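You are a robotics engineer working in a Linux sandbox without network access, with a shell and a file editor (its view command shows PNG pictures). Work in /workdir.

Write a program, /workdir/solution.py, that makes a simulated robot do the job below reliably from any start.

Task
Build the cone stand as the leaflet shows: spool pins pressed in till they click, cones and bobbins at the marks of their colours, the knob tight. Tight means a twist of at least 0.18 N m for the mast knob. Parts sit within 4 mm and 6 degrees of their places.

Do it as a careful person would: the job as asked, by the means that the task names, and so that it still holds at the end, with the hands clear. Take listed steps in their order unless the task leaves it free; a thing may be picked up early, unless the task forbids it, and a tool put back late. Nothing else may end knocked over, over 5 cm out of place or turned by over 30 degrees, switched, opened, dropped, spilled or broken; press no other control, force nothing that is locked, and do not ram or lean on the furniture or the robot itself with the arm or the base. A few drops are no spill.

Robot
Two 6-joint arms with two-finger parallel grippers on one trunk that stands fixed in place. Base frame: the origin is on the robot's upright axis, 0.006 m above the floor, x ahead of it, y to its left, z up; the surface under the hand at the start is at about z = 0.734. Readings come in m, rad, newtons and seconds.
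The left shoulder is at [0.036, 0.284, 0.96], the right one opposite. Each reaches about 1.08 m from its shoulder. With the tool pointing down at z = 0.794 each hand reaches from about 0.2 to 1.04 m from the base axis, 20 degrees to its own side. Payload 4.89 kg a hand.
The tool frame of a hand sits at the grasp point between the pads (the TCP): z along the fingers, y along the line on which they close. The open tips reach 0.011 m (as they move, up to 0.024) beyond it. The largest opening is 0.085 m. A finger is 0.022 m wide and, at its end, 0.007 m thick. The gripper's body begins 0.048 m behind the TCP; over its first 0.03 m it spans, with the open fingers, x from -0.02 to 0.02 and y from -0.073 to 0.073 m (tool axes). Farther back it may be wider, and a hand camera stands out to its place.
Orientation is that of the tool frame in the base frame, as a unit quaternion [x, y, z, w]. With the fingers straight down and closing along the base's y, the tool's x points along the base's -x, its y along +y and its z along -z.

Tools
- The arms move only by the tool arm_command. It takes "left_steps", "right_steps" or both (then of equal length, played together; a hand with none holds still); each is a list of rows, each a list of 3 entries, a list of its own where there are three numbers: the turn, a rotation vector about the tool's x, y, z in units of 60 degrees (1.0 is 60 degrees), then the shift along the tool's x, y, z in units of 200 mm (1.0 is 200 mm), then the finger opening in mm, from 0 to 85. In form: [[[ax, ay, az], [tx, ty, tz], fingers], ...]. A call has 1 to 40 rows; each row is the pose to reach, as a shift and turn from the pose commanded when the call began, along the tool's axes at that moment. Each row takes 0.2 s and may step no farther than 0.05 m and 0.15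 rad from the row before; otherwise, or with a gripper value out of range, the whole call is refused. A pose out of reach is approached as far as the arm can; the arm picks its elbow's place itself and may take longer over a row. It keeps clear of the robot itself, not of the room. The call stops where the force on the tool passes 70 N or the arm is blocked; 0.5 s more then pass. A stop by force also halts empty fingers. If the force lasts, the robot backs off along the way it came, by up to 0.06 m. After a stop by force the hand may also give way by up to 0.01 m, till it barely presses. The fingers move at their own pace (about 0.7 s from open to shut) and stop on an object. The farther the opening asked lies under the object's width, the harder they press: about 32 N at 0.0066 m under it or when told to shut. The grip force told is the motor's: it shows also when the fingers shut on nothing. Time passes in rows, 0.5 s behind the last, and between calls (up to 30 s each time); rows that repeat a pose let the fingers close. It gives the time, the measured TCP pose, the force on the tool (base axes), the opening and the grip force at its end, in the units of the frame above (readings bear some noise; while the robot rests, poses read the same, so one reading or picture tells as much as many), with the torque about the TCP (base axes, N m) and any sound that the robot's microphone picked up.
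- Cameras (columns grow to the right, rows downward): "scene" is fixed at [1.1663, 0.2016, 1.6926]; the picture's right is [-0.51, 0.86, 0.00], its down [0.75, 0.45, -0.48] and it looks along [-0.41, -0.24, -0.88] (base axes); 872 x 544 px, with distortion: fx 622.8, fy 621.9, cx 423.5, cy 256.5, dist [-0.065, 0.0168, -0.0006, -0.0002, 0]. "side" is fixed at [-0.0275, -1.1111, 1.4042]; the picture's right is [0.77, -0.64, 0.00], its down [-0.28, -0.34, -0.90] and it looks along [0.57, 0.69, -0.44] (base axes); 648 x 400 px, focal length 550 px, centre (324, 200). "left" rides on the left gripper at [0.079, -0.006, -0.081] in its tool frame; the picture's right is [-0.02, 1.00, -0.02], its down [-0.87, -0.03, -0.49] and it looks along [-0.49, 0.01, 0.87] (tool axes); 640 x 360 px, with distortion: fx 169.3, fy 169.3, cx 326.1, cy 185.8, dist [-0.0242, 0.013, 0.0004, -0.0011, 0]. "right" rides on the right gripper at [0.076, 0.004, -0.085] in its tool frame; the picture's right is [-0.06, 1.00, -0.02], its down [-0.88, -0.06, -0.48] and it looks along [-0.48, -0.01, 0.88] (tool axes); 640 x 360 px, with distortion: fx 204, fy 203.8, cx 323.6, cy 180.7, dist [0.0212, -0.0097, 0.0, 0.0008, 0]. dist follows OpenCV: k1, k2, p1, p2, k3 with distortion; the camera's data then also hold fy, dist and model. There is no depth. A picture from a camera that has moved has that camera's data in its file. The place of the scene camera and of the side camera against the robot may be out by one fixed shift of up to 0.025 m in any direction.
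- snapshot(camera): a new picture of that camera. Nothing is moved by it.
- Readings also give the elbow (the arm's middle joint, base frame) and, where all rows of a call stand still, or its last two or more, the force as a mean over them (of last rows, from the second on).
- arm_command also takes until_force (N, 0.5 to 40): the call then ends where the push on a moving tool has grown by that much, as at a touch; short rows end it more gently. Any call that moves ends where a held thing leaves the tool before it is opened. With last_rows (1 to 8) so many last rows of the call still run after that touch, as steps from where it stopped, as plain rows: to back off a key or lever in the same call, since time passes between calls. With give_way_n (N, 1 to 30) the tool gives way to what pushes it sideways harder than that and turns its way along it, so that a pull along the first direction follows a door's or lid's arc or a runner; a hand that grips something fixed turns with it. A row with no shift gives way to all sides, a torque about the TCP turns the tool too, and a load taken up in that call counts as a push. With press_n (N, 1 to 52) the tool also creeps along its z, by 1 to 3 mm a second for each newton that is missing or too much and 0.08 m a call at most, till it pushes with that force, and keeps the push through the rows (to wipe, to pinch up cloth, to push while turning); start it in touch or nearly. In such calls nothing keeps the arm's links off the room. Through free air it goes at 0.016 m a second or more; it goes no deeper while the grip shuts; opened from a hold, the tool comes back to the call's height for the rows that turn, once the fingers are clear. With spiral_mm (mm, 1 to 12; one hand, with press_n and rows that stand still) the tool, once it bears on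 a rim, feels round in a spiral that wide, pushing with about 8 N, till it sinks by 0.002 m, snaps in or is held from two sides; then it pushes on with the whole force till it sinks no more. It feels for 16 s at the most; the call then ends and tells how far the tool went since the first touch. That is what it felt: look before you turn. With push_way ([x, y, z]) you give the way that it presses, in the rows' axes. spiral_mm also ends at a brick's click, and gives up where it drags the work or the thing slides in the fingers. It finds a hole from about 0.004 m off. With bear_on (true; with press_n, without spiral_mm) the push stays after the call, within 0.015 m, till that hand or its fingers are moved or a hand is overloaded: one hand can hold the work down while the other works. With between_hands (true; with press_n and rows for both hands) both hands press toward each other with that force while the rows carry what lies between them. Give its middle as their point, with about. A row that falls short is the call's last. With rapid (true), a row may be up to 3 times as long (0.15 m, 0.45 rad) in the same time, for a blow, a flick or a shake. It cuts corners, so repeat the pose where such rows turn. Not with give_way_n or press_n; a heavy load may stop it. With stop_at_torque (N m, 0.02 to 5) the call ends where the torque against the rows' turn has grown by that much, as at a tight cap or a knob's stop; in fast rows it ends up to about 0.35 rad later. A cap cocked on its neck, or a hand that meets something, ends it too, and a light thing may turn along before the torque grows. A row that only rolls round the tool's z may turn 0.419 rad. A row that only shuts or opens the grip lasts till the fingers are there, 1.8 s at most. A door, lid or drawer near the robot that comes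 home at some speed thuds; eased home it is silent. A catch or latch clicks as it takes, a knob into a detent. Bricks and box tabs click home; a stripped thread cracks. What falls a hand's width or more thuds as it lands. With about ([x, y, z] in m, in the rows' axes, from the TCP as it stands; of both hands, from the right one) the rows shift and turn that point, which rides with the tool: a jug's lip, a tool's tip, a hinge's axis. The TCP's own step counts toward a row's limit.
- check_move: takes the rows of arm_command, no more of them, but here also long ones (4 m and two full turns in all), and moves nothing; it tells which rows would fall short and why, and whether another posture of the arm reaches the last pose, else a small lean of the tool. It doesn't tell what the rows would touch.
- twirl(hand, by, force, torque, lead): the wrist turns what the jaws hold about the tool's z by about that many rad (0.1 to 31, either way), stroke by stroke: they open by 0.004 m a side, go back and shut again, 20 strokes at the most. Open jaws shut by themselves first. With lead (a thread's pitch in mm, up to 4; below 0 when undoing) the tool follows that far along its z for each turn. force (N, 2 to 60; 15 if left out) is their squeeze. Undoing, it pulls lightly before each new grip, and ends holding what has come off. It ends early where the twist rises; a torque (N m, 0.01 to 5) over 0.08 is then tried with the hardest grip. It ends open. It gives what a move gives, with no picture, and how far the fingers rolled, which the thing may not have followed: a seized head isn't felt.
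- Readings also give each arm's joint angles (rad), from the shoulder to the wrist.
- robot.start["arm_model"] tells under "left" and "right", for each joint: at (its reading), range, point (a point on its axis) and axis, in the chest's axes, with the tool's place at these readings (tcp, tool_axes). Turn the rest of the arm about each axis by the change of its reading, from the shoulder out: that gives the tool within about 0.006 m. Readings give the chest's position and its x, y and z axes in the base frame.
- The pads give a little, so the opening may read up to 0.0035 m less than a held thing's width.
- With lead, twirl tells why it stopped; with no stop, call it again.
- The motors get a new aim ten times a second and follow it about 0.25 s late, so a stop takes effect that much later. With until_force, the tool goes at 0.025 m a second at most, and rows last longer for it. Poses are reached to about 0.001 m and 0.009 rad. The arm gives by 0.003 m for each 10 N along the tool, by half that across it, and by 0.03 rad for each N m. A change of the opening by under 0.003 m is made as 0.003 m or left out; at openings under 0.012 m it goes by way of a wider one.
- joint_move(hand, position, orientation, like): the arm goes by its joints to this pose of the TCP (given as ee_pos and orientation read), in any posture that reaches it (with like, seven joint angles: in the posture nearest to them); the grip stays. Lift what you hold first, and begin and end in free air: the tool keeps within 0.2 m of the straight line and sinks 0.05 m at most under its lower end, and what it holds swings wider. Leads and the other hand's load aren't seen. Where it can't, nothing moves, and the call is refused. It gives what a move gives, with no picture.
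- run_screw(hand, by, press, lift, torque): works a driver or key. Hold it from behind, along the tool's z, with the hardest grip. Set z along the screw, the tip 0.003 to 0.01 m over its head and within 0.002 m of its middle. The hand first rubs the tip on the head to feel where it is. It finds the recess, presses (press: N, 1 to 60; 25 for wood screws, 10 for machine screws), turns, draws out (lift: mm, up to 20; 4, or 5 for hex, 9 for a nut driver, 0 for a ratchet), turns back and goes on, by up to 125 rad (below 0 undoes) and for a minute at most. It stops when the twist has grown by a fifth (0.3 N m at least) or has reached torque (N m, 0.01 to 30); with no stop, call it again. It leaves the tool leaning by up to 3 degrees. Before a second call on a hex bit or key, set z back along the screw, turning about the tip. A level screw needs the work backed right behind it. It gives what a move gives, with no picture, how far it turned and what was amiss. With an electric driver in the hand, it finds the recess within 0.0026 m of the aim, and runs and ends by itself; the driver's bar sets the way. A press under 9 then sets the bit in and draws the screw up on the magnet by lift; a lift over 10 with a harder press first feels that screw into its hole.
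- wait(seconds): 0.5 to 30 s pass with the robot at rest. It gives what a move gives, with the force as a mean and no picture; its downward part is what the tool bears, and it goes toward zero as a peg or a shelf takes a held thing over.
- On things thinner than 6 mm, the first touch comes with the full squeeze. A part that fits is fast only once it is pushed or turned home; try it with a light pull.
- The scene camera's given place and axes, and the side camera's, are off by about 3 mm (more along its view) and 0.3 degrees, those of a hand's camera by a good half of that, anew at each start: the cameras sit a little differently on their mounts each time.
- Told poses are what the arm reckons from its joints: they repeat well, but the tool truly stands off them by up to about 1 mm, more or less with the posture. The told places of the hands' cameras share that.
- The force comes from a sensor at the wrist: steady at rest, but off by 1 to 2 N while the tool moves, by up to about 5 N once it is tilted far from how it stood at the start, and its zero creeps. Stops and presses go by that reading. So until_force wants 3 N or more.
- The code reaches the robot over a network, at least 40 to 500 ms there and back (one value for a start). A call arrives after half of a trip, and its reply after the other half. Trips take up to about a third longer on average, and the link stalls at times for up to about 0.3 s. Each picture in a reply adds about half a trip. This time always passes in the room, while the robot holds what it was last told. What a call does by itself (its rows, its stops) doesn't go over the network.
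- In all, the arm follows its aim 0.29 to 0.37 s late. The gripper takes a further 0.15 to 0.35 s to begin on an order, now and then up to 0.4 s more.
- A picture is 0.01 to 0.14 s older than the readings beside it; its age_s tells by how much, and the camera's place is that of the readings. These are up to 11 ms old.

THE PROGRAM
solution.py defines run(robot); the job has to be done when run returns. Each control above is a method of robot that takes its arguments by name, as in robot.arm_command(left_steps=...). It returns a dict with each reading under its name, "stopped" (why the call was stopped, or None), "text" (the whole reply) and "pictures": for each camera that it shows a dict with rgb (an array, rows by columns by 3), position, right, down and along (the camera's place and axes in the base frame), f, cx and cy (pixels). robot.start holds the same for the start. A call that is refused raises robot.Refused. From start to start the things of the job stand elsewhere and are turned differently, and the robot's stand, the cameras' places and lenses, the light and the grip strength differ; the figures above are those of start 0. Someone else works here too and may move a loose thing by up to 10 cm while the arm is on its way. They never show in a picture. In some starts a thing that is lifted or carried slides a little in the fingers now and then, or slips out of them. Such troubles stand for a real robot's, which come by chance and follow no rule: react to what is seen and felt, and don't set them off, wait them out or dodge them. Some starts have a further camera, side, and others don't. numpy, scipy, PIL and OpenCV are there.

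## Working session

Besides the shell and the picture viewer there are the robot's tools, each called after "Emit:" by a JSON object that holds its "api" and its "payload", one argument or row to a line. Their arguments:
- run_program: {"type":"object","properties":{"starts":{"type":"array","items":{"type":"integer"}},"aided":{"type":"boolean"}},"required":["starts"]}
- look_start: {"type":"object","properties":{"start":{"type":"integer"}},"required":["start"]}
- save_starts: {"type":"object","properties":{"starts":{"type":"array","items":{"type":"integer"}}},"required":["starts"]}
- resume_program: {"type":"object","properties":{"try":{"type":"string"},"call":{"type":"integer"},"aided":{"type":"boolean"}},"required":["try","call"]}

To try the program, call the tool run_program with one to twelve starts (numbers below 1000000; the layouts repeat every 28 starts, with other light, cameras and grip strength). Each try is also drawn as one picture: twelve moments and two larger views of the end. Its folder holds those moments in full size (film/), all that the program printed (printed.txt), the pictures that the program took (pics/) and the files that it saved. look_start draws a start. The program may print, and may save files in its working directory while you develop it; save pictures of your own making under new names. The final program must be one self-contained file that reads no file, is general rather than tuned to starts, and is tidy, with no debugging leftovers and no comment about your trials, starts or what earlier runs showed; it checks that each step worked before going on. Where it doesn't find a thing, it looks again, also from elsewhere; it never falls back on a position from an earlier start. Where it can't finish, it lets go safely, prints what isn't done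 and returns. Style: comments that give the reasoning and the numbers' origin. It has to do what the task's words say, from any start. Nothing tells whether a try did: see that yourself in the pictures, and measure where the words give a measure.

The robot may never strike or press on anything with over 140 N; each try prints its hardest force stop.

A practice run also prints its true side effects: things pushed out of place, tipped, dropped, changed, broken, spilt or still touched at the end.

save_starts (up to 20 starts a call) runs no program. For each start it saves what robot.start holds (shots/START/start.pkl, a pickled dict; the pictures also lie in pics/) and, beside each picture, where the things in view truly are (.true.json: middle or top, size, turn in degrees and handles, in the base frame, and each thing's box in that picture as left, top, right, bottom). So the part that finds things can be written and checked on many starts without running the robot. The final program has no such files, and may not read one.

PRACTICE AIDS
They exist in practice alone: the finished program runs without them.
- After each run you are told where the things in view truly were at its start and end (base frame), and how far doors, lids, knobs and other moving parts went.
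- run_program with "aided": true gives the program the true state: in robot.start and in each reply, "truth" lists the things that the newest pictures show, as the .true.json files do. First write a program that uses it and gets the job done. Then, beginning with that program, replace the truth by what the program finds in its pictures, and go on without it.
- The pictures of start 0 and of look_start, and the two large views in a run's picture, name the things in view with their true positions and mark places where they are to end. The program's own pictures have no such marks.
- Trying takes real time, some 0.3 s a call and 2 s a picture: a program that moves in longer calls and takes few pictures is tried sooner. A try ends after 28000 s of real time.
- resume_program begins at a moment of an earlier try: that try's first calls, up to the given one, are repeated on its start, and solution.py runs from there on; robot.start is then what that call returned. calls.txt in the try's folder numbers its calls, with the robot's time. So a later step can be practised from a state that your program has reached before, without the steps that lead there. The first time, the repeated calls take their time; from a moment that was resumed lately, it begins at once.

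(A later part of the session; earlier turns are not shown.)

```bash
cd /workdir; ls; ls dev dev/src; wc -l dev/src/*; cat dev/build.sh; cat dev/src/a_head.py dev/src/b_shapes.py
```

```text
dev
pics
runs
shots
solution.py
start0
v
dev:
base.py
build.sh
calls.py
collect1.py
crops.py
ed.py
feas.py
handm.py
kin.py
knob.py
lg
lib.py
m1.py
m2.py
meas.py
meas2.py
merits.py
mkscenes.py
mksurvey.py
mont.py
pics.py
plantest.py
scenes
slips.py
sm
src
src_v1
src_v2
vis.py
wrap.py
x_thumb.py

dev/src:
a_head.py
b_shapes.py
c_vision.py
d_body.py
e_scene.py
f_plan.py
g_job.py
    79 dev/src/a_head.py
   215 dev/src/b_shapes.py
   313 dev/src/c_vision.py
   273 dev/src/d_body.py
   320 dev/src/e_scene.py
   223 dev/src/f_plan.py
   635 dev/src/g_job.py
  2058 total
#!/bin/bash
# build.sh [final | extra files...]
cd /workdir
if [ "$1" = final ]; then cat dev/src/*.py > solution.py; else cat dev/src/*.py dev/wrap.py "$@" > solution.py; fi
python -c "import solution" && wc -l solution.py
"""Builds the cone stand in the leaflet's order.

Bobbins, spool pins, cone holders, cones, mast, guide bar, knob.

Every thing has a small model of convex solids and edges. The models are matched
to the hand cameras' pictures to find the things, to see how a part sits in the
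fingers and to check its seat, and they make the height map in which grips and
paths are planned. Lengths are in mm, angles in rad and forces in N; frames are
4 x 4 matrices.
"""
import copy
import itertools
from collections import namedtuple
from functools import cached_property, lru_cache

import cv2
import numpy as np
from numpy.linalg import inv, norm
from scipy import fft, ndimage
from scipy.optimize import linear_sum_assignment
from scipy.spatial import ConvexHull
from scipy.spatial.transform import Rotation

UP = np.array([0.0, 0.0, 1.0])
DEG = np.pi / 180


class Setback(Exception):
    """A step did not work out; after a new look it may be tried again."""


class Jam(Setback):
    """The held part does not go into its seat."""


# ---------------------------------------------------------------- frames

def frame(at=(0, 0, 0), turn=(0, 0, 0)):
    """The frame at a point, turned by a rotation vector."""
    result = np.eye(4)
    result[:3, :3] = cv2.Rodrigues(np.array(turn, float))[0]
    result[:3, 3] = at
    return result


def zoom(scale):
    return np.diag([scale, scale, scale, 1.0])


def apply(pose, points):
    return np.asarray(points, float) @ pose[:3, :3].T + pose[:3, 3]


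def unit(vectors):
    return vectors / (norm(vectors, axis=-1, keepdims=True) + 1e-12)


def wrap(angle, period=2 * np.pi):
    return (angle + period / 2) % period - period / 2


def heading(pose):
    return np.arctan2(pose[1, 0], pose[0, 0])


def tilt(pose):
    return np.arccos(np.clip(pose[2, 2], -1, 1))


def circle(radius, z, at=(0, 0), count=24):
    angle = np.arange(count) * 2 * np.pi / count
    return np.c_[at[0] + radius * np.cos(angle), at[1] + radius * np.sin(angle), np.full(count, z)]


def oblong(half_x, half_y, z, at=(0, 0)):
    return np.array([(at[0] + i * half_x, at[1] + j * half_y, z)
                     for i, j in ((1, 1), (-1, 1), (-1, -1), (1, -1))], float)


# ---------------------------------------------------------------- models

class Solid:
    """A convex body, as corners and as bounding planes (normal, offset)."""

    def __init__(self, corners, planes=None):
        self.corners = np.asarray(corners, float)
        self.planes = np.unique(ConvexHull(self.corners).equations.round(5), axis=0) if planes is None else planes
        self.middle = (self.corners.min(0) + self.corners.max(0)) / 2
        self.radius = norm(self.corners - self.middle, axis=1).max()

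    def moved(self, pose):
        return Solid(apply(pose, self.corners), self.planes @ inv(pose))


def hidden(points, eye, solids, grow):
    """Which points have one of the solids, grown by a margin, between them and the eye."""
    result = np.zeros(len(points), bool)
    rays = eye - points
    along = unit(rays)
    for solid in solids:
        offset = eye - solid.middle
        near = np.flatnonzero(offset @ offset - (along @ offset) ** 2 < (solid.radius + 2 * abs(grow)) ** 2)
        if len(near):
            normals = solid.planes[:, :3].T
            rate = rays[near] @ normals + 1e-9
            crossing = (grow - points[near] @ normals - solid.planes[:, 3]) / rate
            enters = np.where(rate < 0, crossing, 0).max(1)
            leaves = np.where(rate > 0, crossing, 1).min(1)
            result[near] |= enters < leaves
    return result


class Shape:
    """A thing's solids, its edges (rows of point and tangent) and its spots (point, tone, paint)."""

    def __init__(self, scale=1.0, spacing=3.0):
        self.scale, self.spacing = scale, spacing
        self.solids, self.drums = [], []
        self.lines = np.zeros((0, 6))
        self.spots = np.zeros((0, 5))

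    def stroke(self, start, end):
        count = max(2, int(norm(end - start) / self.spacing))
        share = np.linspace(0, 1, count + 2)[1:-1, None]
        return np.c_[(start + share * (end - start)) * self.scale, np.tile(unit(end - start), (count, 1))]

    def line(self, start, end):
        self.lines = np.vstack([self.lines, self.stroke(np.array(start, float), np.array(end, float))])
        return self

    def loop(self, corners):
        for start, end in zip(corners, np.roll(corners, 1, axis=0)):
            self.line(start, end)
        return self

    def ring(self, radius, z, at=(0, 0)):
        count = max(10, int(2 * np.pi * radius / self.spacing))
        tangents = np.cross(UP, circle(1, 0, count=count))
        self.lines = np.vstack([self.lines, np.c_[circle(radius, z, at, count) * self.scale, tangents]])
        return self

    def body(self, *corners):
        self.solids.append(Solid(np.vstack(corners) * self.scale))
        return self

    def drum(self, low, high, at=(0, 0)):
        """A round body between two (radius, z); its outline depends on the viewer."""
        self.drums.append((low, high, np.array(at, float)))
        return self.body(circle(*low, at), circle(*high, at))

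    def block(self, half_x, half_y, bottom, top, at=(0, 0)):
        low, high = oblong(half_x, half_y, bottom, at), oblong(half_x, half_y, top, at)
        for start, end in zip(low, high):
            self.line(start, end)
        return self.loop(low).loop(high).body(low, high)

    def mark(self, *points, tone=0.0, paint=0.0):
        """Spots that are light (tone over 0) or dark, or that bear the thing's colour (paint over 0) or don't."""
        points = np.vstack(points) * self.scale
        self.spots = np.vstack([self.spots, np.c_[points, np.tile((tone, paint), (len(points), 1)) / len(points)]])
        return self

    def edges(self, eye):
        """The edges that the shape itself does not hide from an eye given in its own frame."""
        found = [self.lines]
        for (r0, z0), (r1, z1), at in self.drums:
            away = eye / self.scale - (*at, z0)
            facing = (r0 + (r1 - r0) / (z1 - z0) * away[2]) / (norm(away[:2]) + 1e-9)
            if abs(facing) < 1:
                for angle in np.arctan2(away[1], away[0]) + np.arccos(facing) * np.array([-1, 1]):
                    out = np.array([np.cos(angle), np.sin(angle)])
                    found.append(self.stroke(np.r_[at + r0 * out, z0], np.r_[at + r1 * out, z1]))
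        found = np.vstack(found)
        return found[~hidden(found[:, :3], eye, self.solids, -0.15)]

    @cached_property
    def corners(self):
        return np.vstack([solid.corners for solid in self.solids])

    @cached_property
    def surface(self):
        return skin(self.solids, 4)

    @cached_property
    def height(self):
        return self.corners[:, 2].max()

    @cached_property
    def radius(self):
        return norm(self.corners[:, :2], axis=1).max()


# The kit's nominal measures, taken from close-up pictures. All of its parts share one
# scale, which is measured on the foot. Each origin is the middle of the underside.
PLATE_TOP, BOSS_TOP, SOCKET_TOP = 14, 30, 44
BOSSES = [(78 * k, -2.5) for k in (-1.5, -0.5, 0.5, 1.5)]
DOTS = [(x, -47.5) for x, _ in BOSSES]
PEGS = [(-78, -54.5), (78, -54.5)]
SOCKET = (0, 53.5)
MAST_SHOULDER = 165
RACK_PINS = [(47 + 40 * k - 82, 0, 5) for k in range(4)]
RACK_MAST = (-82, 0, 5)


def foot_shape(scale):
    foot = Shape(scale, 4)
    rounded = [circle(18, z, at[:2], 16) for at in oblong(137, 54.5, 0) for z in (0, PLATE_TOP - 1)]
    foot.body(*rounded).body(oblong(140, 70, 0), oblong(140, 70, PLATE_TOP))
    for side in (-1, 1):
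        foot.line((-135, 72.5 * side, 13), (135, 72.5 * side, 13)).line((155 * side, -53, 13), (155 * side, 53, 13))
    for boss, dot in zip(BOSSES, DOTS):
        foot.drum((16, PLATE_TOP), (16, BOSS_TOP), boss).ring(16, PLATE_TOP, boss).ring(16, BOSS_TOP, boss)
        foot.ring(4.3, BOSS_TOP, boss).ring(7, 14.3, dot)
    for peg in PEGS:
        foot.drum((2.5, PLATE_TOP), (2.5, 35), peg).ring(10.8, 14.3, peg).ring(14, 14.3, peg)
    return foot.block(14.3, 10.3, PLATE_TOP, SOCKET_TOP, SOCKET).loop(oblong(9.3, 5.3, SOCKET_TOP, SOCKET))


def bar_shape(scale):
    # Long straight edges are found all over the room, so the hub and the white eyelets get most of the points.
    bar = Shape(scale, 10).block(135, 7, 0, 12)
    bar.spacing = 2
    bar.block(12.25, 9.75, 0, 12).loop(oblong(6.25, 3.9, 12))
    for x, _ in BOSSES:
        bar.ring(5, 13, (x, 0)).ring(2.4, 13, (x, 0))
        bar.mark(circle(3.5, 13, (x, 0), 6), tone=1).mark((x - 12, 0, 12), (x + 12, 0, 12), tone=-1)
    return bar.line((135, -7, 12), (135, 7, 12)).line((-135, -7, 12), (-135, 7, 12))


def wheel_shape(scale, radius, height):
    wheel = Shape(scale, 2).drum((radius - 0.2, 0), (radius - 0.2, height))
    wheel.ring(radius, 0.5).ring(radius, height).ring(3, height)
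    return wheel.mark(circle(radius - 3.5, height), paint=1).mark(circle(radius + 12, height), paint=-0.5)


def pin_shape(scale):
    pin = Shape(scale, 2).drum((3.9, 2), (3.9, 73)).drum((2, 0), (3.9, 2)).drum((3.9, 73), (2, 75))
    return pin.ring(3.4, 1).ring(3.4, 74)


def holder_shape(scale):
    holder = Shape(scale).drum((26, 0), (26, 4)).drum((17.5, 4), (14.8, 32)).drum((14.8, 32), (12, 35))
    holder.ring(26, 4).ring(17.5, 4).ring(12.5, 35).ring(4.4, 35)
    return holder.mark(circle(9, 35), tone=1).mark(circle(1.5, 35, count=6), tone=-1)


def cone_shape(scale):
    cone = Shape(scale).drum((22, 0), (21, 10)).drum((28.2, 10), (20.7, 88)).drum((14, 88), (13, 100))
    cone.ring(28.2, 10).ring(20.7, 88).ring(13, 100).ring(9.3, 100)
    return cone.mark(circle(22.6, 70), circle(18, 88), paint=1)


def mast_shape(scale):
    mast = Shape(scale, 4).block(9, 5, 0, MAST_SHOULDER)
    mast.spacing = 1.5
    return mast.block(6, 3.75, MAST_SHOULDER, 175.5).drum((2.6, 175.5), (2.6, 190)).ring(2.3, 190)


def rack_shape(scale):
    rack = Shape(scale, 5).block(82.5, 25, 0, 24.5, (22.5, 0)).block(22.5, 25, 0, 4, (-82.5, 0))
    rack.block(14.6, 10.8, 4, 29, RACK_MAST)
    return rack.mark(*[oblong(x, 16, 24.5, (22.5, 0)) for x in (15, 45, 75)], paint=1)


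def cradle_shape(scale, upturned):
    plate, ridge = ((10, 14), (0, 10)) if upturned else ((0, 4), (4, 14))
    cradle = Shape(scale, 5).block(90, 25, *plate).block(5, 25, *ridge, (-70, 0)).block(5, 25, *ridge, (70, 0))
    return cradle.mark(*[oblong(x, 16, plate[1]) for x in (15, 45, 84)], paint=1)


def leaflet_shape():
    """An A3 sheet (420 x 297) that leans back by 30 degrees on a strut; its lower part is in view."""
    leaflet = Shape(1, 8).body([(x, y, z) for x, z in ((0, 0), (0, 2), (148, 259), (220, 0)) for y in (-210, 210)])
    return leaflet.line((0, -210, 2), (0, 210, 2)).line((0, -210, 2), (74, -210, 130.5)).line((0, 210, 2), (74, 210, 130.5))


def carton_shape():
    """The carton is only to be avoided: room for it on any face, round the middle of its colour."""
    carton = Shape().body(circle(90, 0, count=12), circle(90, 140, count=12))
    return carton.mark(*[circle(radius, z, count=8) for radius in (10, 25) for z in (25, 50)], paint=1)


@lru_cache(maxsize=None)
def shapes_of(kind, scale):
    """The shapes in which a kind of thing may show on the table."""
    if kind == "cradle":
        return [cradle_shape(scale, False), cradle_shape(scale, True)]
    makers = {"foot": foot_shape, "bar": bar_shape, "pin": pin_shape, "holder": holder_shape, "cone": cone_shape,
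              "mast": mast_shape, "rack": rack_shape,
              "bobbin": lambda s: wheel_shape(s, 10.5, 12), "knob": lambda s: wheel_shape(s, 13.3, 14.5),
              "leaflet": lambda s: leaflet_shape(), "carton": lambda s: carton_shape()}
    return [makers[kind](scale)]
```

```bash
cd /workdir; cat dev/src/c_vision.py
```

```text
# ---------------------------------------------------------------- pictures

# Hues in degrees, measured against the table's colour, which takes out each camera's cast.
HUES = {"red": 2, "orange": 31, "wood": 29, "yellow": 51, "green": 118, "teal": -172, "blue": -143,
        "purple": -84, "pink": -38}


class View:
    """One picture, with its camera's frame, its arm's side and tool frame, and the hand's solids."""

    def __init__(self, picture, camera, side=None, hand=(), tool=None):
        self.rgb = np.asarray(picture["rgb"], np.uint8)
        self.focal = np.array([picture["f"], picture.get("fy", picture["f"])])
        # The told centre counts from the picture's corner, OpenCV from the first pixel's middle.
        self.centre = np.array([picture["cx"], picture["cy"]]) - 0.5
        self.lens = np.array(picture.get("dist", np.zeros(5)), float)
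        self.size = np.array(self.rgb.shape[1::-1])
        self.camera, self.side, self.hand, self.tool = camera, side, list(hand), tool

    @property
    def eye(self):
        return self.camera[:3, 3]

    def without_hand(self):
        """The same view with nothing taken to be hidden by the fingers."""
        view = copy.copy(self)
        view.hand = []
        return view

    def project(self, points):
        local = (points - self.eye) @ self.camera[:3, :3]
        depth = np.maximum(local[..., 2], 1e-3)
        x, y = local[..., 0] / depth, local[..., 1] / depth
        k1, k2, p1, p2, k3 = self.lens
        # Beyond the picture's corners the lens polynomial would fold points back in.
        r2 = np.minimum(x * x + y * y, self.widest)
        x, y = np.clip(x, -9, 9), np.clip(y, -9, 9)
        swell = 1 + r2 * (k1 + r2 * (k2 + r2 * k3))
        return np.stack([x * swell + 2 * p1 * x * y + p2 * (r2 + 2 * x * x),
                         y * swell + 2 * p2 * x * y + p1 * (r2 + 2 * y * y)], -1) * self.focal + self.centre

    @cached_property
    def widest(self):
        """The squared slope of a ray up to which the lens model still spreads rays outward."""
        k1, k2, _, _, k3 = self.lens
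        r2 = np.linspace(0, 9, 91)
        return r2[np.cumprod(1 + r2 * (3 * k1 + r2 * (5 * k2 + r2 * 7 * k3)) > 0.2).sum() - 1]

    def inside(self, pixels, border=4):
        return ((pixels > border) & (pixels < self.size - 1 - border)).all(-1)

    def sees(self, points, blockers=()):
        seen = self.inside(self.project(points))
        seen[seen] = ~hidden(points[seen], self.eye, [*self.hand, *blockers], 1.0)
        return seen

    @cached_property
    def smooth(self):
        return cv2.GaussianBlur(self.rgb.astype(np.float32), (0, 0), 0.7)

    @cached_property
    def grain(self):
        """Each pixel's edge direction as (cos, sin) of twice its angle, fading to 0 in the noise.

        A faint edge counts as much as a strong one, so light and colour cast do not matter.
        """
        tone = np.sqrt(self.smooth + 4)
        dx, dy = cv2.Scharr(tone, -1, 1, 0) / 32, cv2.Scharr(tone, -1, 0, 1) / 32
        power = (dx * dx + dy * dy).sum(-1)
        field = np.dstack([(dx * dx - dy * dy).sum(-1), (2 * dx * dy).sum(-1)])
        # An edge's blurred flanks are held down against its crest.
        crest = cv2.dilate(power, np.ones((3, 3), np.uint8))
        return field / (0.7 * power + 0.3 * crest + 3 * np.median(power) + 1e-3)[..., None]

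    def grain_in_space(self):
        """Per pixel the six terms of the quadratic form that rates a 3-D tangent against its edge."""
        pixels = np.dstack(np.meshgrid(*map(np.arange, self.size)))
        rays = np.dstack([(pixels - self.centre) / self.focal, np.ones(pixels.shape[:2])])
        rays = unit(rays).astype(np.float32)
        angle = np.arctan2(self.grain[..., 1], self.grain[..., 0]) / 2
        across = unit(np.cross(rays, np.dstack([-np.sin(angle), np.cos(angle), 0 * angle])))
        axes = self.camera[:3, :3].T.astype(np.float32)
        form = squares(np.cross(rays, across) @ axes) - squares(across @ axes)
        return form * norm(self.grain, axis=-1, keepdims=True)

    @cached_property
    def tint(self):
        """Per pixel: how light it is against its surroundings (-1 to 1), and its colour as a 2-D vector."""
        light = np.log(self.smooth + 12)
        red, green, blue = np.moveaxis(light - np.median(light[::4, ::4][self.clear_of_hand[::4, ::4] > 0], 0), -1, 0)
        around = cv2.resize(ndimage.median_filter(light[4::8, 4::8].mean(-1), 9), tuple(self.size))
        return np.dstack([np.tanh(2 * (light.mean(-1) - around)), red - (green + blue) / 2, 0.866 * (green - blue)])

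    @cached_property
    def clear_of_hand(self):
        mask = np.ones(self.rgb.shape[:2], np.float32)
        for solid in self.hand:
            ahead = solid.corners[(solid.corners - self.eye) @ self.camera[:3, 2] > 10]
            if len(ahead) > 2:
                cv2.fillConvexPoly(mask, cv2.convexHull(self.project(ahead).astype(np.int32)), 0)
        return cv2.erode(mask, np.ones((9, 9), np.uint8))


def sample(image, pixels, how=cv2.INTER_LINEAR):
    """The image's values at a two-dimensional array of pixels; 0 outside."""
    return cv2.remap(image, pixels.astype(np.float32), None, how)


def painted(tint, colour):
    """How well tints show a colour, 0 to 1.

    Hues scatter by some 10 degrees and greys stay under a length of 0.12. Pink fades to a pale lilac in bright light.
    """
    scatter, faint = (28, 0.14) if colour == "pink" else (17, 0.2)
    chroma = tint[..., 1] + 1j * tint[..., 2]
    miss = wrap(np.angle(chroma) - HUES.get(colour, 0) * DEG)
    return abs(chroma) ** 2 / (abs(chroma) ** 2 + faint ** 2) * np.exp(-0.5 * (miss / (scatter * DEG)) ** 2)


def likeness(shape, pose, colour, views, blockers=()):
    """How well the pictures show the shape's light, dark and coloured spots: 0 by chance, 1 at best.

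    A shape without spots gets a value that neither passes nor fails it.
    """
    if not len(shape.spots):
        return 0.25
    points = apply(pose, shape.spots[:, :3])
    shown, counts = np.zeros((len(points), 2)), np.zeros(len(points))
    for view in views:
        seen = view.sees(points, blockers)
        if len(shape.lines):
            seen &= ~hidden(shape.spots[:, :3], apply(inv(pose), view.eye), shape.solids, -0.3)
        if seen.any():
            tint = sample(view.tint, view.project(points[None, seen]))[0]
            shown[seen] += np.c_[tint[:, 0], painted(tint, colour)]
            counts += seen
    return (shown * shape.spots[:, 3:]).sum() / (counts @ abs(shape.spots[:, 3:]).sum(1) + 1e-9)


def squares(vectors):
    """Six terms whose dot product for two vectors is the square of theirs."""
    x, y, z = np.moveaxis(vectors, -1, 0)
    return np.stack([x * x, y * y, z * z, 2 ** 0.5 * x * y, 2 ** 0.5 * x * z, 2 ** 0.5 * y * z], -1)


class Trace:
    """A shape's visible edge points in one view, and how they move with the unknowns of a fit."""

    def __init__(self, shape, place, values, view, blockers):
        self.view, self.place, self.values = view, place, values
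        pose = place(values, view)
        edges = shape.edges(apply(inv(pose), view.eye))
        self.edges = edges[view.sees(apply(pose, edges[:, :3]), blockers)]
        self.points = apply(pose, self.edges[:, :3])
        self.share = len(self.edges) / max(len(edges), 1)
        self.pixels = view.project(self.points)
        tangents = unit(view.project(self.points + 0.1 * self.edges[:, 3:] @ pose[:3, :3].T) - self.pixels)
        self.normals = tangents[:, ::-1] * (1, -1)

    @cached_property
    def by_shift(self):
        """Pixels per mm of shift, as (point, 2, 3)."""
        return np.stack([self.view.project(self.points + 0.1 * axis) - self.pixels for axis in np.eye(3)], -1) / 0.1

    @cached_property
    def by_value(self):
        """Pixels per unit of each unknown, as (point, 2, unknown)."""
        shifts = [apply(self.place(self.values + 1e-4 * step, self.view), self.edges[:, :3]) - self.points
                  for step in np.eye(len(self.values))]
        return self.by_shift @ np.stack(shifts, -1) / 1e-4

    def agreement(self, trials=None):
        """For each trial set of values and each point: 1 on an edge of the right direction, 0 on none."""
        pixels = self.pixels[None]
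        if trials is not None:
            pixels = pixels + np.tensordot(trials - self.values, self.by_value, (1, 2))
        x, y = self.normals.T
        grain = sample(self.view.grain, pixels)
        return grain[..., 0] * (x * x - y * y) + grain[..., 1] * 2 * x * y

    def misses(self, values, reach):
        """How many pixels along its normal each point lies from the likeliest edge, and that edge's weight."""
        steps = np.arange(-reach - 1, reach + 1.1, 0.5)
        pixels = self.pixels + self.by_value @ (values - self.values)
        profile = sample(self.view.smooth, pixels[:, None] + steps[:, None] * self.normals[:, None], cv2.INTER_CUBIC)
        slope = norm(profile[:, 2:] - profile[:, :-2], axis=2)
        before, here, after, steps = slope[:, :-2], slope[:, 1:-1], slope[:, 2:], steps[2:-2]
        appeal = (here >= before) * (here > after) * np.sqrt(here) * np.exp(-(steps / reach) ** 2)
        best = np.arange(len(pixels)), appeal.argmax(1)
        vertex = (before[best] - after[best]) / np.minimum(before[best] - 2 * here[best] + after[best], -1e-6)
        # Slopes under about 3 grey levels a pixel are mostly grain.
        weight = (appeal[best] > 0) * here[best] ** 2 / (here[best] ** 2 + 9)
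        return steps[best[1]] + np.clip(vertex, -1, 1) / 4, weight


Match = namedtuple("Match", "values score share")


def fit(shape, place, spread, views, blockers=(), roam=1.0, play=0.3, rounds=1):
    """Lays a shape's edges on the pictures' edges.

    place(values, view) is the shape's frame for the unknown values, which are expected within
    spread of 0; roam times that range is combed first. Each view may be off by play mm.
    The match's score runs from 0 (chance) to 1; its share adds up how much of the shape each view shows.
    """
    spread = np.array(spread, float)
    values = np.zeros(len(spread))

    def trace_all():
        traces = [Trace(shape, place, values, view, blockers) for view in views
                  if view.inside(view.project(apply(place(values, view), shape.lines[:, :3]))).any()]
        return [trace for trace in traces if len(trace.edges) >= 8]

    traces = trace_all()
    if traces and roam:
        dice = np.random.default_rng(0)
        best = values[None]
        for width in (1.0, 0.4, 0.15):
            trials = best[dice.integers(len(best), size=250)] + dice.normal(size=(250, len(spread))) * spread * roam * width
            trials = np.vstack([best, trials])
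            merit = np.hstack([trace.agreement(trials) for trace in traces]).mean(1)
            best = trials[np.argsort(0.004 * ((trials / spread) ** 2).sum(1) - merit)[:6]]
        values = best[0]
        traces = trace_all()
    for reaches in [(5, 4, 3)] * (rounds - 1) + [(3, 2.5, 2), (2, 1.5, 1.5)]:
        for reach in reaches:
            system, pull = np.diag(spread ** -2), -values / spread ** 2
            for trace in traces:
                miss, weight = trace.misses(values, reach)
                weight = weight / (1 + (3 * miss / reach) ** 2)
                slopes = np.einsum("ni,nik->nk", trace.normals, np.dstack([trace.by_value, trace.by_shift]))
                full, drive = (slopes.T * weight) @ slopes, (slopes.T * weight) @ miss
                # The view's own shift is solved for and dropped (Schur complement).
                taken = full[:-3, -3:] @ inv(full[-3:, -3:] + np.eye(3) / play ** 2)
                system = system + full[:-3, :-3] - taken @ full[-3:, :-3]
                pull = pull + drive[:-3] - taken @ drive[-3:]
            values = values + np.linalg.solve(system, pull)
        traces = trace_all()
    if not traces:
        return Match(values, 0.0, 0.0)
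    return Match(values, np.hstack([trace.agreement() for trace in traces]).mean(), sum(t.share for t in traces))


def nudged(pose, values):
    """A frame shifted along the base's axes and turned about them: values are x, y, z, yaw, roll, pitch."""
    x, y, z, yaw, roll, pitch = np.r_[values, np.zeros(6 - len(values))]
    result = frame(turn=(roll, pitch, yaw)) @ pose
    result[:3, 3] = pose[:3, 3] + (x, y, z)
    return result


class Sweep:
    """Looks for shapes all over an area of the table, in many views at once.

    The views' edges are cast onto level planes and averaged there, so that only what truly lies at
    a plane's height stays sharp. A shape's edges are then correlated with the planes that they lie in.
    """

    CELL = 2.0
    LAYER = 4.0

    def __init__(self, views):
        self.sources = []
        for view in views:
            terms = np.dstack([view.grain_in_space(), view.tint, view.clear_of_hand]) * view.clear_of_hand[..., None]
            self.sources.append((view, [(500 * part).astype(np.int16) for part in np.split(terms, (3, 6), 2)]))

    def plane(self, grid, z, colour, coarse):
        """A level plane's six edge terms, its tone and how well it shows the colour."""
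        points = np.dstack([grid, np.full(grid.shape[:2], z)])
        total = 0
        for view, images in self.sources:
            pixels = cv2.resize(view.project(points).astype(np.float32), None, fx=2, fy=2)
            total = total + cv2.merge([sample(image, pixels, cv2.INTER_NEAREST) for image in images])
        total = cv2.resize(total, None, fx=1 / coarse, fy=1 / coarse).astype(np.float32) / 500
        mean = total[..., :9] / (total[..., 9:] + 0.5)
        mean[..., 7] = painted(mean[..., 6:], colour)
        return np.moveaxis(mean[..., :8], -1, 0)

    def candidates(self, area, shape, colour, rest, yaws, count):
        """The likeliest frames in an area (low and high corner) for a shape that lies as the frame rest does."""
        counts = [fft.next_fast_len(int(span / self.CELL / 2) + 1) for span in area[1] - area[0]]
        # Projecting every second cell is enough; the pixels in between are interpolated.
        grid = area[0] + self.CELL * (2 * np.dstack(np.meshgrid(*map(np.arange, counts), indexing="ij")) + 0.5)
        lines = shape.edges(apply(inv(rest), rest[:3, 3] + (-50, -50, 1000)))
        points = apply(rest, np.vstack([lines[:, :3], shape.spots[:, :3]]))
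        turns = np.array([frame(turn=yaw * UP)[:3, :3].T for yaw in yaws])
        terms = np.zeros((len(yaws), len(points), 8))
        terms[:, :len(lines), :6] = squares(lines[:, 3:] @ rest[:3, :3].T @ turns) / max(len(lines), 1)
        terms[:, len(lines):, 6:] = 0.5 * shape.spots[:, 3:] / (abs(shape.spots[:, 3:]).sum() + 1e-9)
        coarse = 1 if len(yaws) <= 12 else 2
        cell, size = self.CELL * coarse, tuple(2 * np.array(counts) // coarse)
        cells = np.round(-(points @ turns)[..., :2] / cell).astype(int) % size
        layers = np.round(points[:, 2] / self.LAYER)
        spectra = [0] * len(yaws)
        for layer in np.unique(layers):
            rows = layers == layer
            plane = self.plane(grid, points[rows, 2].mean(), colour, coarse)
            for term in np.flatnonzero(abs(terms[:, rows]).max((0, 1)) > 1e-4):
                seen = fft.rfft2(plane[term])
                for index in range(len(yaws)):
                    kernel = np.zeros(size, np.float32)
                    np.add.at(kernel, tuple(cells[index, rows].T), terms[index, rows, term])
                    spectra[index] = spectra[index] + fft.rfft2(kernel) * seen
        merits = np.array([fft.irfft2(spectra.pop(0), size) for _ in yaws])
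        best = merits.max(0)
        peaks = np.argwhere(best == ndimage.maximum_filter(best, 5))
        peaks = peaks[np.argsort(-best[tuple(peaks.T)])[:count]]
        first = area[0] + (cell - self.CELL) / 2
        return [frame((*(first + cell * np.array([i, j])), 0), yaws[merits[:, i, j].argmax()] * UP) @ rest
                for i, j in peaks]
```

```bash
cd /workdir; cat dev/src/e_scene.py
```

```text
# ---------------------------------------------------------------- what is where

# What there is to find besides the foot; large and plain things first, as they hide and resemble the small ones.
TALL_THINGS = [("leaflet", None), ("rack", "wood"), ("mast", None), *[("pin", None)] * 4,
               *[("cone", colour) for colour in ("red", "yellow", "green", "blue")], ("carton", "teal")]
LOW_THINGS = [("bar", None), ("cradle", "wood"), *[("holder", None)] * 4, ("knob", "orange"),
              ("bobbin", "purple"), ("bobbin", "pink")]
# The parts in the leaflet's order. For each: how far above home it first meets what it goes onto or into; how
# near it has to get to count as threaded in; and how far aside it may be and still slip in, by play and chamfers.
ENTRIES = {"bobbin": (21, 11, 1.0), "pin": (16, 13, 2.0), "holder": (59, 25, 2.0), "cone": (55, 12, 3.0),
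           "mast": (30, 14, 1.0), "bar": (25, 5, 0.9), "knob": (13, 9.5, 1.0)}
# How far short of home a pin rests on its catch and the knob on the start of its thread.
PROUD = {"pin": 5, "knob": 6}
POSTS = ("pin", "mast")
# The turn after which a thing looks the same again; things not listed are round.
PERIODS = {"foot": 360, "rack": 360, "leaflet": 360, "bar": 180, "cradle": 180, "mast": 180}
# How things may stand, as (lift in mm, pitch and spin in degrees): the bar on its cradle, the mast on the rack's plate.
STANDING = {"bar": [(0, 0, 0), (0, 3, 0), (14, 0, 0), (0, 6, 0)], "mast": [(4.5, 0, 0), (0, 0, 0)]}
# How parts come to lie after a fall, as (pitch, spin): cone and holder rest on their two widest rims.
FALLEN = {"bobbin": [(90, 0)], "knob": [(90, 0)], "pin": [(90, 0)], "mast": [(90, 90), (90, 0)],
          "holder": [(112, 0), (180, 0)], "cone": [(95.5, 0), (180, 0)]}
# All of the table that the arms can get at, and a strip behind it for what they might bump into.
WORK_AREA = np.array([(450.0, -800.0), (1200.0, 760.0)])
BACKDROP = np.array([(0.0, 0.0), (180.0, 0.0)])
# A sighting's merit is mostly over 0.55 where a thing truly is. A search through clutter gets up to
# about 0.35, and a look at the place that a thing has left stays under 0.2.
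FOUND, GONE = 0.46, 0.28

Sighting = namedtuple("Sighting", "merit share frame")


class Thing:
    """A thing and where it is believed to be: on the table, or relative to a parent thing or arm."""

    def __init__(self, kind, colour, shape):
        self.kind, self.colour, self.shape = kind, colour, shape
        self.parent, self.local = None, None
        self.lost, self.alarms = True, 0
        # Held or just dropped: its frame then marks no obstacle.
        self.airborne = False

    def __str__(self):
        return f"{self.colour} {self.kind}" if self.kind in ("cone", "bobbin") else self.kind

    @property
    def frame(self):
        return self.parent.frame @ self.local if self.parent else self.local

    @frame.setter
    def frame(self, pose):
        self.local = inv(self.parent.frame) @ pose if self.parent else pose

    def attach(self, parent, pose=None):
        """Puts the thing at a pose; without one it is let go where it is, and falls."""
        self.airborne = pose is None or isinstance(parent, Arm)
        pose = self.frame if pose is None else pose
        self.parent = parent
        self.frame = pose

    @property
    def middle(self):
        return apply(self.frame, self.shape.height / 2 * UP)

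    @property
    def solids(self):
        return [solid.moved(self.frame) for solid in self.shape.solids]


def upright(pose):
    return tilt(pose) < 30 * DEG


def resting(shape, z, pitch, spin):
    """The frame of a shape that rests at a height with its middle over the origin."""
    pose = frame(turn=(0, pitch * DEG, 0)) @ frame(-shape.height / 2 * UP, spin * DEG * UP)
    return frame((z - apply(pose, shape.corners)[:, 2].min()) * UP) @ pose


def extent(shape, pose):
    """How far a shape reaches out from its middle, seen from above."""
    return norm((apply(pose, shape.corners) - apply(pose, shape.height / 2 * UP))[:, :2], axis=1).max()


def freedom(thing, pose, span, propped=False):
    """How far a thing that is believed to be within span mm may be off in x, y, z, yaw, roll and pitch."""
    turn = span / max(extent(thing.shape, pose), 20)
    # The bar may lie on its cradle with one end or both, and a fallen part on anything.
    lift, slope = (span, turn) if propped or thing.kind == "bar" else (0.1, 1e-4)
    return span, span, lift, turn if thing.kind in PERIODS or not upright(pose) else 1e-4, slope, slope


class Seat:
    """Where a part belongs: a frame on a base thing, or without a base a spot on the table."""

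    def __init__(self, kind, base, local, scale=1.0, colour=None):
        self.kind, self.colour, self.base, self.local = kind, colour, base, local
        self.depth, self.threaded = scale * np.array(ENTRIES[kind][:2]) if base else (0, 12)
        self.proud = PROUD.get(kind, 0) if base else 0
        self.part = None

    def frame(self, rise=0.0):
        """The part's frame when it is that far short of home."""
        return frame(rise * UP) @ (self.base.frame @ self.local if self.base else self.local)

    def fill(self, part):
        part.attach(self.base, self.frame(self.proud))
        self.part = part

    def clinch(self):
        """Notes that the part has been driven all the way home."""
        self.proud = 0
        self.fill(self.part)

    def lose(self, reason):
        """Notes that the part is not in the seat after all, and gives the setback to raise."""
        part, self.part = self.part, None
        part.attach(None, part.frame)
        part.lost = True
        return Setback(f"the {part} {reason}")

    def takes(self, thing):
        return thing.kind == self.kind and self.colour in (None, thing.colour)

    def holds(self, pose):
        """Whether a part at this frame is in the seat, well inside the task's 4 mm and 6 degrees."""
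        off = inv(self.frame()) @ pose
        askew = abs(wrap(heading(off), np.pi)) if self.kind in PERIODS else 0
        return norm(off[:2, 3]) < 3 and -3 < off[2, 3] < 3 + self.proud and max(tilt(off), askew) < 5 * DEG


class Scene:
    """The things on the table, kept up to date from the pictures."""

    def __init__(self):
        self.table = self.scale = self.foot = None
        self.things, self.seats, self.first_views = [], [], []
        # How many mm the views may disagree by, until the cameras are calibrated.
        self.play = 1.5

    def all(self, kind):
        return [thing for thing in self.things if thing.kind == kind]

    def known(self, but=()):
        return [thing for thing in self.things if not thing.lost and thing not in but]

    def loose(self):
        return [thing for thing in self.known([seat.part for seat in self.seats]) if thing.kind in ENTRIES]

    def blockers(self, thing):
        return [solid for other in self.known([thing]) if other.kind != "carton" for solid in other.solids]

    def sight(self, thing, views, span, pose=None, shape=None):
        """Fits a thing to the views within span (mm, or all six freedoms) of a pose, by default its own."""
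        pose, shape = thing.frame if pose is None else pose, shape or thing.shape
        blockers = self.blockers(thing)
        if not len(shape.lines):
            return Sighting(likeness(shape, pose, thing.colour, views, blockers), len(views), pose)
        spread = freedom(thing, pose, span) if np.isscalar(span) else span
        match = fit(shape, lambda values, _: nudged(pose, values), spread, views, blockers,
                    play=self.play if len(views) > 1 else 0.05)
        refined = nudged(pose, match.values)
        alike = likeness(shape, refined, thing.colour, views, blockers)
        # The spots add a little to the edges' score. Without any likeness, as under a glare,
        # clear edges keep a thing from being missed, but are never enough to find it.
        merit = (match.score + 0.4 * min(alike, 0.5)) * np.clip(alike / 0.12, 0, 1)
        return Sighting(max(merit, min(match.score - 0.2, FOUND)), match.share, refined)

    def find_foot(self, views):
        """Finds the foot, and from it the table's height and the kit's scale."""
        sweep, nominal, found = Sweep(views), foot_shape(1), []
        # The task gives the table at 734 mm, give or take 10, and sizes that differ by some percent.
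        for scale, z in itertools.product((0.96, 1.04), (732, 744)):
            for pose in sweep.candidates(WORK_AREA, foot_shape(scale), None, frame(z * UP), np.arange(90) * 4 * DEG, 3):
                match = fit(nominal, lambda values, _: nudged(pose, values[:4]) @ zoom(scale + values[4]),
                            (3, 3, 5, 0.03, 0.025), views, play=self.play)
                found.append((match.score * min(match.share / 2, 1), nudged(pose, match.values[:4]), scale + match.values[4]))
        score, pose, self.scale = max(found, key=lambda entry: entry[0])
        if score < GONE:
            raise Setback("the foot is not to be seen")
        self.table = pose[2, 3]
        self.foot = Thing("foot", None, shapes_of("foot", self.scale)[0])
        self.foot.frame, self.foot.lost = pose, False
        self.things = [self.foot]

    def take_stock(self, inventory, views):
        self.things += [Thing(kind, colour, shapes_of(kind, self.scale)[0]) for kind, colour in inventory]
        self.first_views = views
        self.find_lost(views, everywhere=True)

    def find_lost(self, views, everywhere):
        """Gives each lost thing the best place in these views that no known thing takes up."""
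        sweep, guesses = Sweep(views), {}
        for fallen, thing in itertools.product((False, True), self.things):
            if not thing.lost:
                continue
            area = self.area_for(thing, everywhere)
            sort = thing.kind, thing.colour, area.tobytes(), fallen
            if sort not in guesses:
                rated = (self.fallen_guesses if fallen else self.standing_guesses)(thing, views, sweep, area)
                guesses[sort] = [entry[1:] for entry in sorted(rated, key=lambda entry: -entry[0])]
            for shape, pose, parent in guesses[sort]:
                # A place that a thing found meanwhile has taken is hidden by that thing.
                if self.sight(thing, views, 0.1, pose, shape).share > 0.6:
                    unmoved = thing.local is not None and norm((pose - thing.frame)[:3, 3]) < 3
                    thing.shape, thing.lost, thing.alarms = shape, False, (thing.alarms + 1) * unmoved
                    thing.attach(parent, pose)
                    break

    def area_for(self, thing, everywhere):
        rack, = self.all("rack")
        if thing.local is None and thing.kind == "mast" and not rack.lost:
            return apply(rack.frame, self.scale * np.array(RACK_MAST))[:2] + np.array([[-70.0], [70.0]])
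        if thing.local is None or everywhere:
            return WORK_AREA + BACKDROP * (thing.kind in ("leaflet", "carton"))
        # A co-worker moves things by up to 100 mm.
        return thing.middle[:2] + (130 + max(thing.shape.radius, thing.shape.height)) * np.array([[-1], [1]])

    def sightings(self, thing, views, sweep, area, shape, rest, period, count):
        """The good sightings of a shape that rests in a given way. A step of yaw moves its far end by 7 mm."""
        yaws = np.arange(-period / 2 * DEG, period / 2 * DEG, min(7 / extent(shape, rest), 0.3))
        blockers = self.blockers(thing)
        for pose in sweep.candidates(area, shape, thing.colour, rest, yaws, count):
            if likeness(shape, pose, thing.colour, views, blockers) > 0.06:
                seen = self.sight(thing, views, 3, pose, shape)
                if not upright(rest) and seen.merit > GONE:
                    propped = self.sight(thing, views, freedom(thing, pose, 4, propped=True), seen.frame)
                    seen = propped if propped.merit > seen.merit + 0.08 else seen
                if seen.merit > FOUND and seen.share > 1:
                    yield seen._replace(merit=seen.merit + 0.03 * min(seen.share, 4))

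    def standing_guesses(self, thing, views, sweep, area):
        """Where the views show such a thing upright, as (merit, shape, frame, parent)."""
        rack, = self.all("rack")
        if thing.kind == "pin" and not rack.lost:
            # Bright steel hardly shows from afar, so at first the rack's holes are taken to be filled.
            for slot in RACK_PINS:
                pose = rack.frame @ frame(self.scale * np.array(slot))
                if thing.local is None or self.sight(thing, views, 0.7, pose).merit > GONE:
                    yield 2, thing.shape, pose, rack
        if thing.local is not None:
            # It may have stayed where it was.
            seen = self.sight(thing, views, freedom(thing, thing.frame, 3, propped=thing.kind in ENTRIES))
            if seen.merit > FOUND and seen.share > 0.6:
                yield seen.merit, thing.shape, seen.frame, None
        if thing.kind != "pin" or thing.local is not None:
            for shape, (lift, *angles) in itertools.product(shapes_of(thing.kind, self.scale), STANDING.get(thing.kind, [(0, 0, 0)])):
                # The leaflet faces the robot.
                period = 90 if thing.kind == "leaflet" else 360 if angles[0] else PERIODS.get(thing.kind, 1)
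                for seen in self.sightings(thing, views, sweep, area, shape, resting(shape, self.table + lift, *angles), period, 12):
                    yield seen.merit, shape, seen.frame, None

    def fallen_guesses(self, thing, views, sweep, area):
        """The same for a part that has fallen into a seat, or onto another face on the table or the foot's plate."""
        rests, plate = FALLEN.get(thing.kind, []), PLATE_TOP * self.scale
        poses = [seat.frame(seat.proud) for seat in self.seats if seat.kind == thing.kind and not seat.part]
        found = [self.sight(thing, views, freedom(thing, pose, 2, propped=True), pose) for pose in poses]
        for lift, angles in [*itertools.product((0, plate / 2, plate), rests)] + [(plate, (0, 0))] * bool(rests):
            rest = resting(thing.shape, self.table + lift, *angles)
            found += self.sightings(thing, views, sweep, area, thing.shape, rest, 360 if angles[0] % 180 else 1, 6)
        for seen in found:
            # Edges that the first pictures showed there already are part of something else.
            before = self.sight(thing, self.first_views, 1, seen.frame).merit if thing.local is not None else 0
            if seen.merit > max(FOUND, before + 0.2):
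                yield seen.merit, thing.shape, seen.frame, None

    def calibrate(self, arms, views):
        """Finds how each camera truly sits, from the foot seen all round and from the pads in the pictures.

        The told places are off by some 2 mm, more than the fits of the kit allow.
        """
        def place(values, view):
            own = values[5:].reshape(2, 9)[[arm.side for arm in arms].index(view.side)]
            error = view.camera @ inv(frame(own[:3], own[3:6])) @ inv(view.camera)
            return error @ frame(own[6:]) @ nudged(self.foot.frame, values[:4]) @ zoom(self.scale + values[4])

        # The foot's pose and scale; then for each arm the camera's shift and turn and the arm's own error.
        spread = (3, 3, 3, 0.01, 0.01) + (1.7, 1.7, 2.2, 0.003, 0.003, 0.003, 0.4, 0.4, 0.4) * 2
        nominal, blockers = foot_shape(1), self.blockers(self.foot)
        values = fit(nominal, place, spread, views, blockers, roam=0.4, rounds=4).values
        traces = [Trace(nominal, place, values, view, blockers) for view in views]
        if any(trace.share > 0.5 and trace.agreement().mean() < 0.2 for trace in traces):
            raise Setback("the pictures disagree about the foot's place")
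        self.foot.frame = nudged(self.foot.frame, values[:4])
        for arm, own in zip(arms, values[5:].reshape(2, 9)):
            arm.camera_error = arm.camera_error @ frame(own[:3], own[3:6])
            its_views = [view for view in views if view.side == arm.side]
            for view in its_views:
                view.camera = view.camera @ frame(own[:3], own[3:6])
            pads = fit(pad_edges(arm.width), lambda shift, view: view.tool @ frame(shift), (1.5, 1.5, 1.5),
                       [view.without_hand() for view in its_views], play=0.1)
            arm.pad_error = arm.pad_error @ frame(pads.values)
        scale, self.scale, self.table, self.play = self.scale, self.scale + values[4], self.table + values[2], 0.4
        for thing in self.things:
            thing.shape = shapes_of(thing.kind, self.scale)[shapes_of(thing.kind, scale).index(thing.shape)]
        for thing in self.known([self.foot]):
            if thing.parent:
                thing.local[:3, 3] *= self.scale / scale
            else:
                thing.frame = self.sight(thing, views, 2, frame(values[2] * UP) @ thing.frame).frame

    def refresh(self, view):
        """Marks as lost what should be in plain view in a picture and isn't, or fits far better a little aside.

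        After two false alarms a thing is taken to be merely hard to see.
        """
        for thing in self.known():
            if thing.parent or thing.kind == "carton" or thing.alarms >= 2 or norm(thing.middle - view.eye) > 420:
                continue
            seen = self.sight(thing, [view], 0.7)
            if seen.share > (0.25 if thing is self.foot else 0.6) and seen.merit < FOUND + 0.1:
                thing.lost = seen.merit < GONE or self.sight(thing, [view], 4).merit > seen.merit + 0.2

    def colours_of_marks(self, views, places, radius, colours):
        """Which of the colours each of the foot's marks bears."""
        shapes = [Shape(self.scale).mark(circle(radius, PLATE_TOP, at), paint=1) for at in places]
        table = [[likeness(shape, self.foot.frame, colour, views, self.blockers(self.foot)) for colour in colours]
                 for shape in shapes]
        return [colours[index] for index in linear_sum_assignment(np.array(table), maximize=True)[1]]
```

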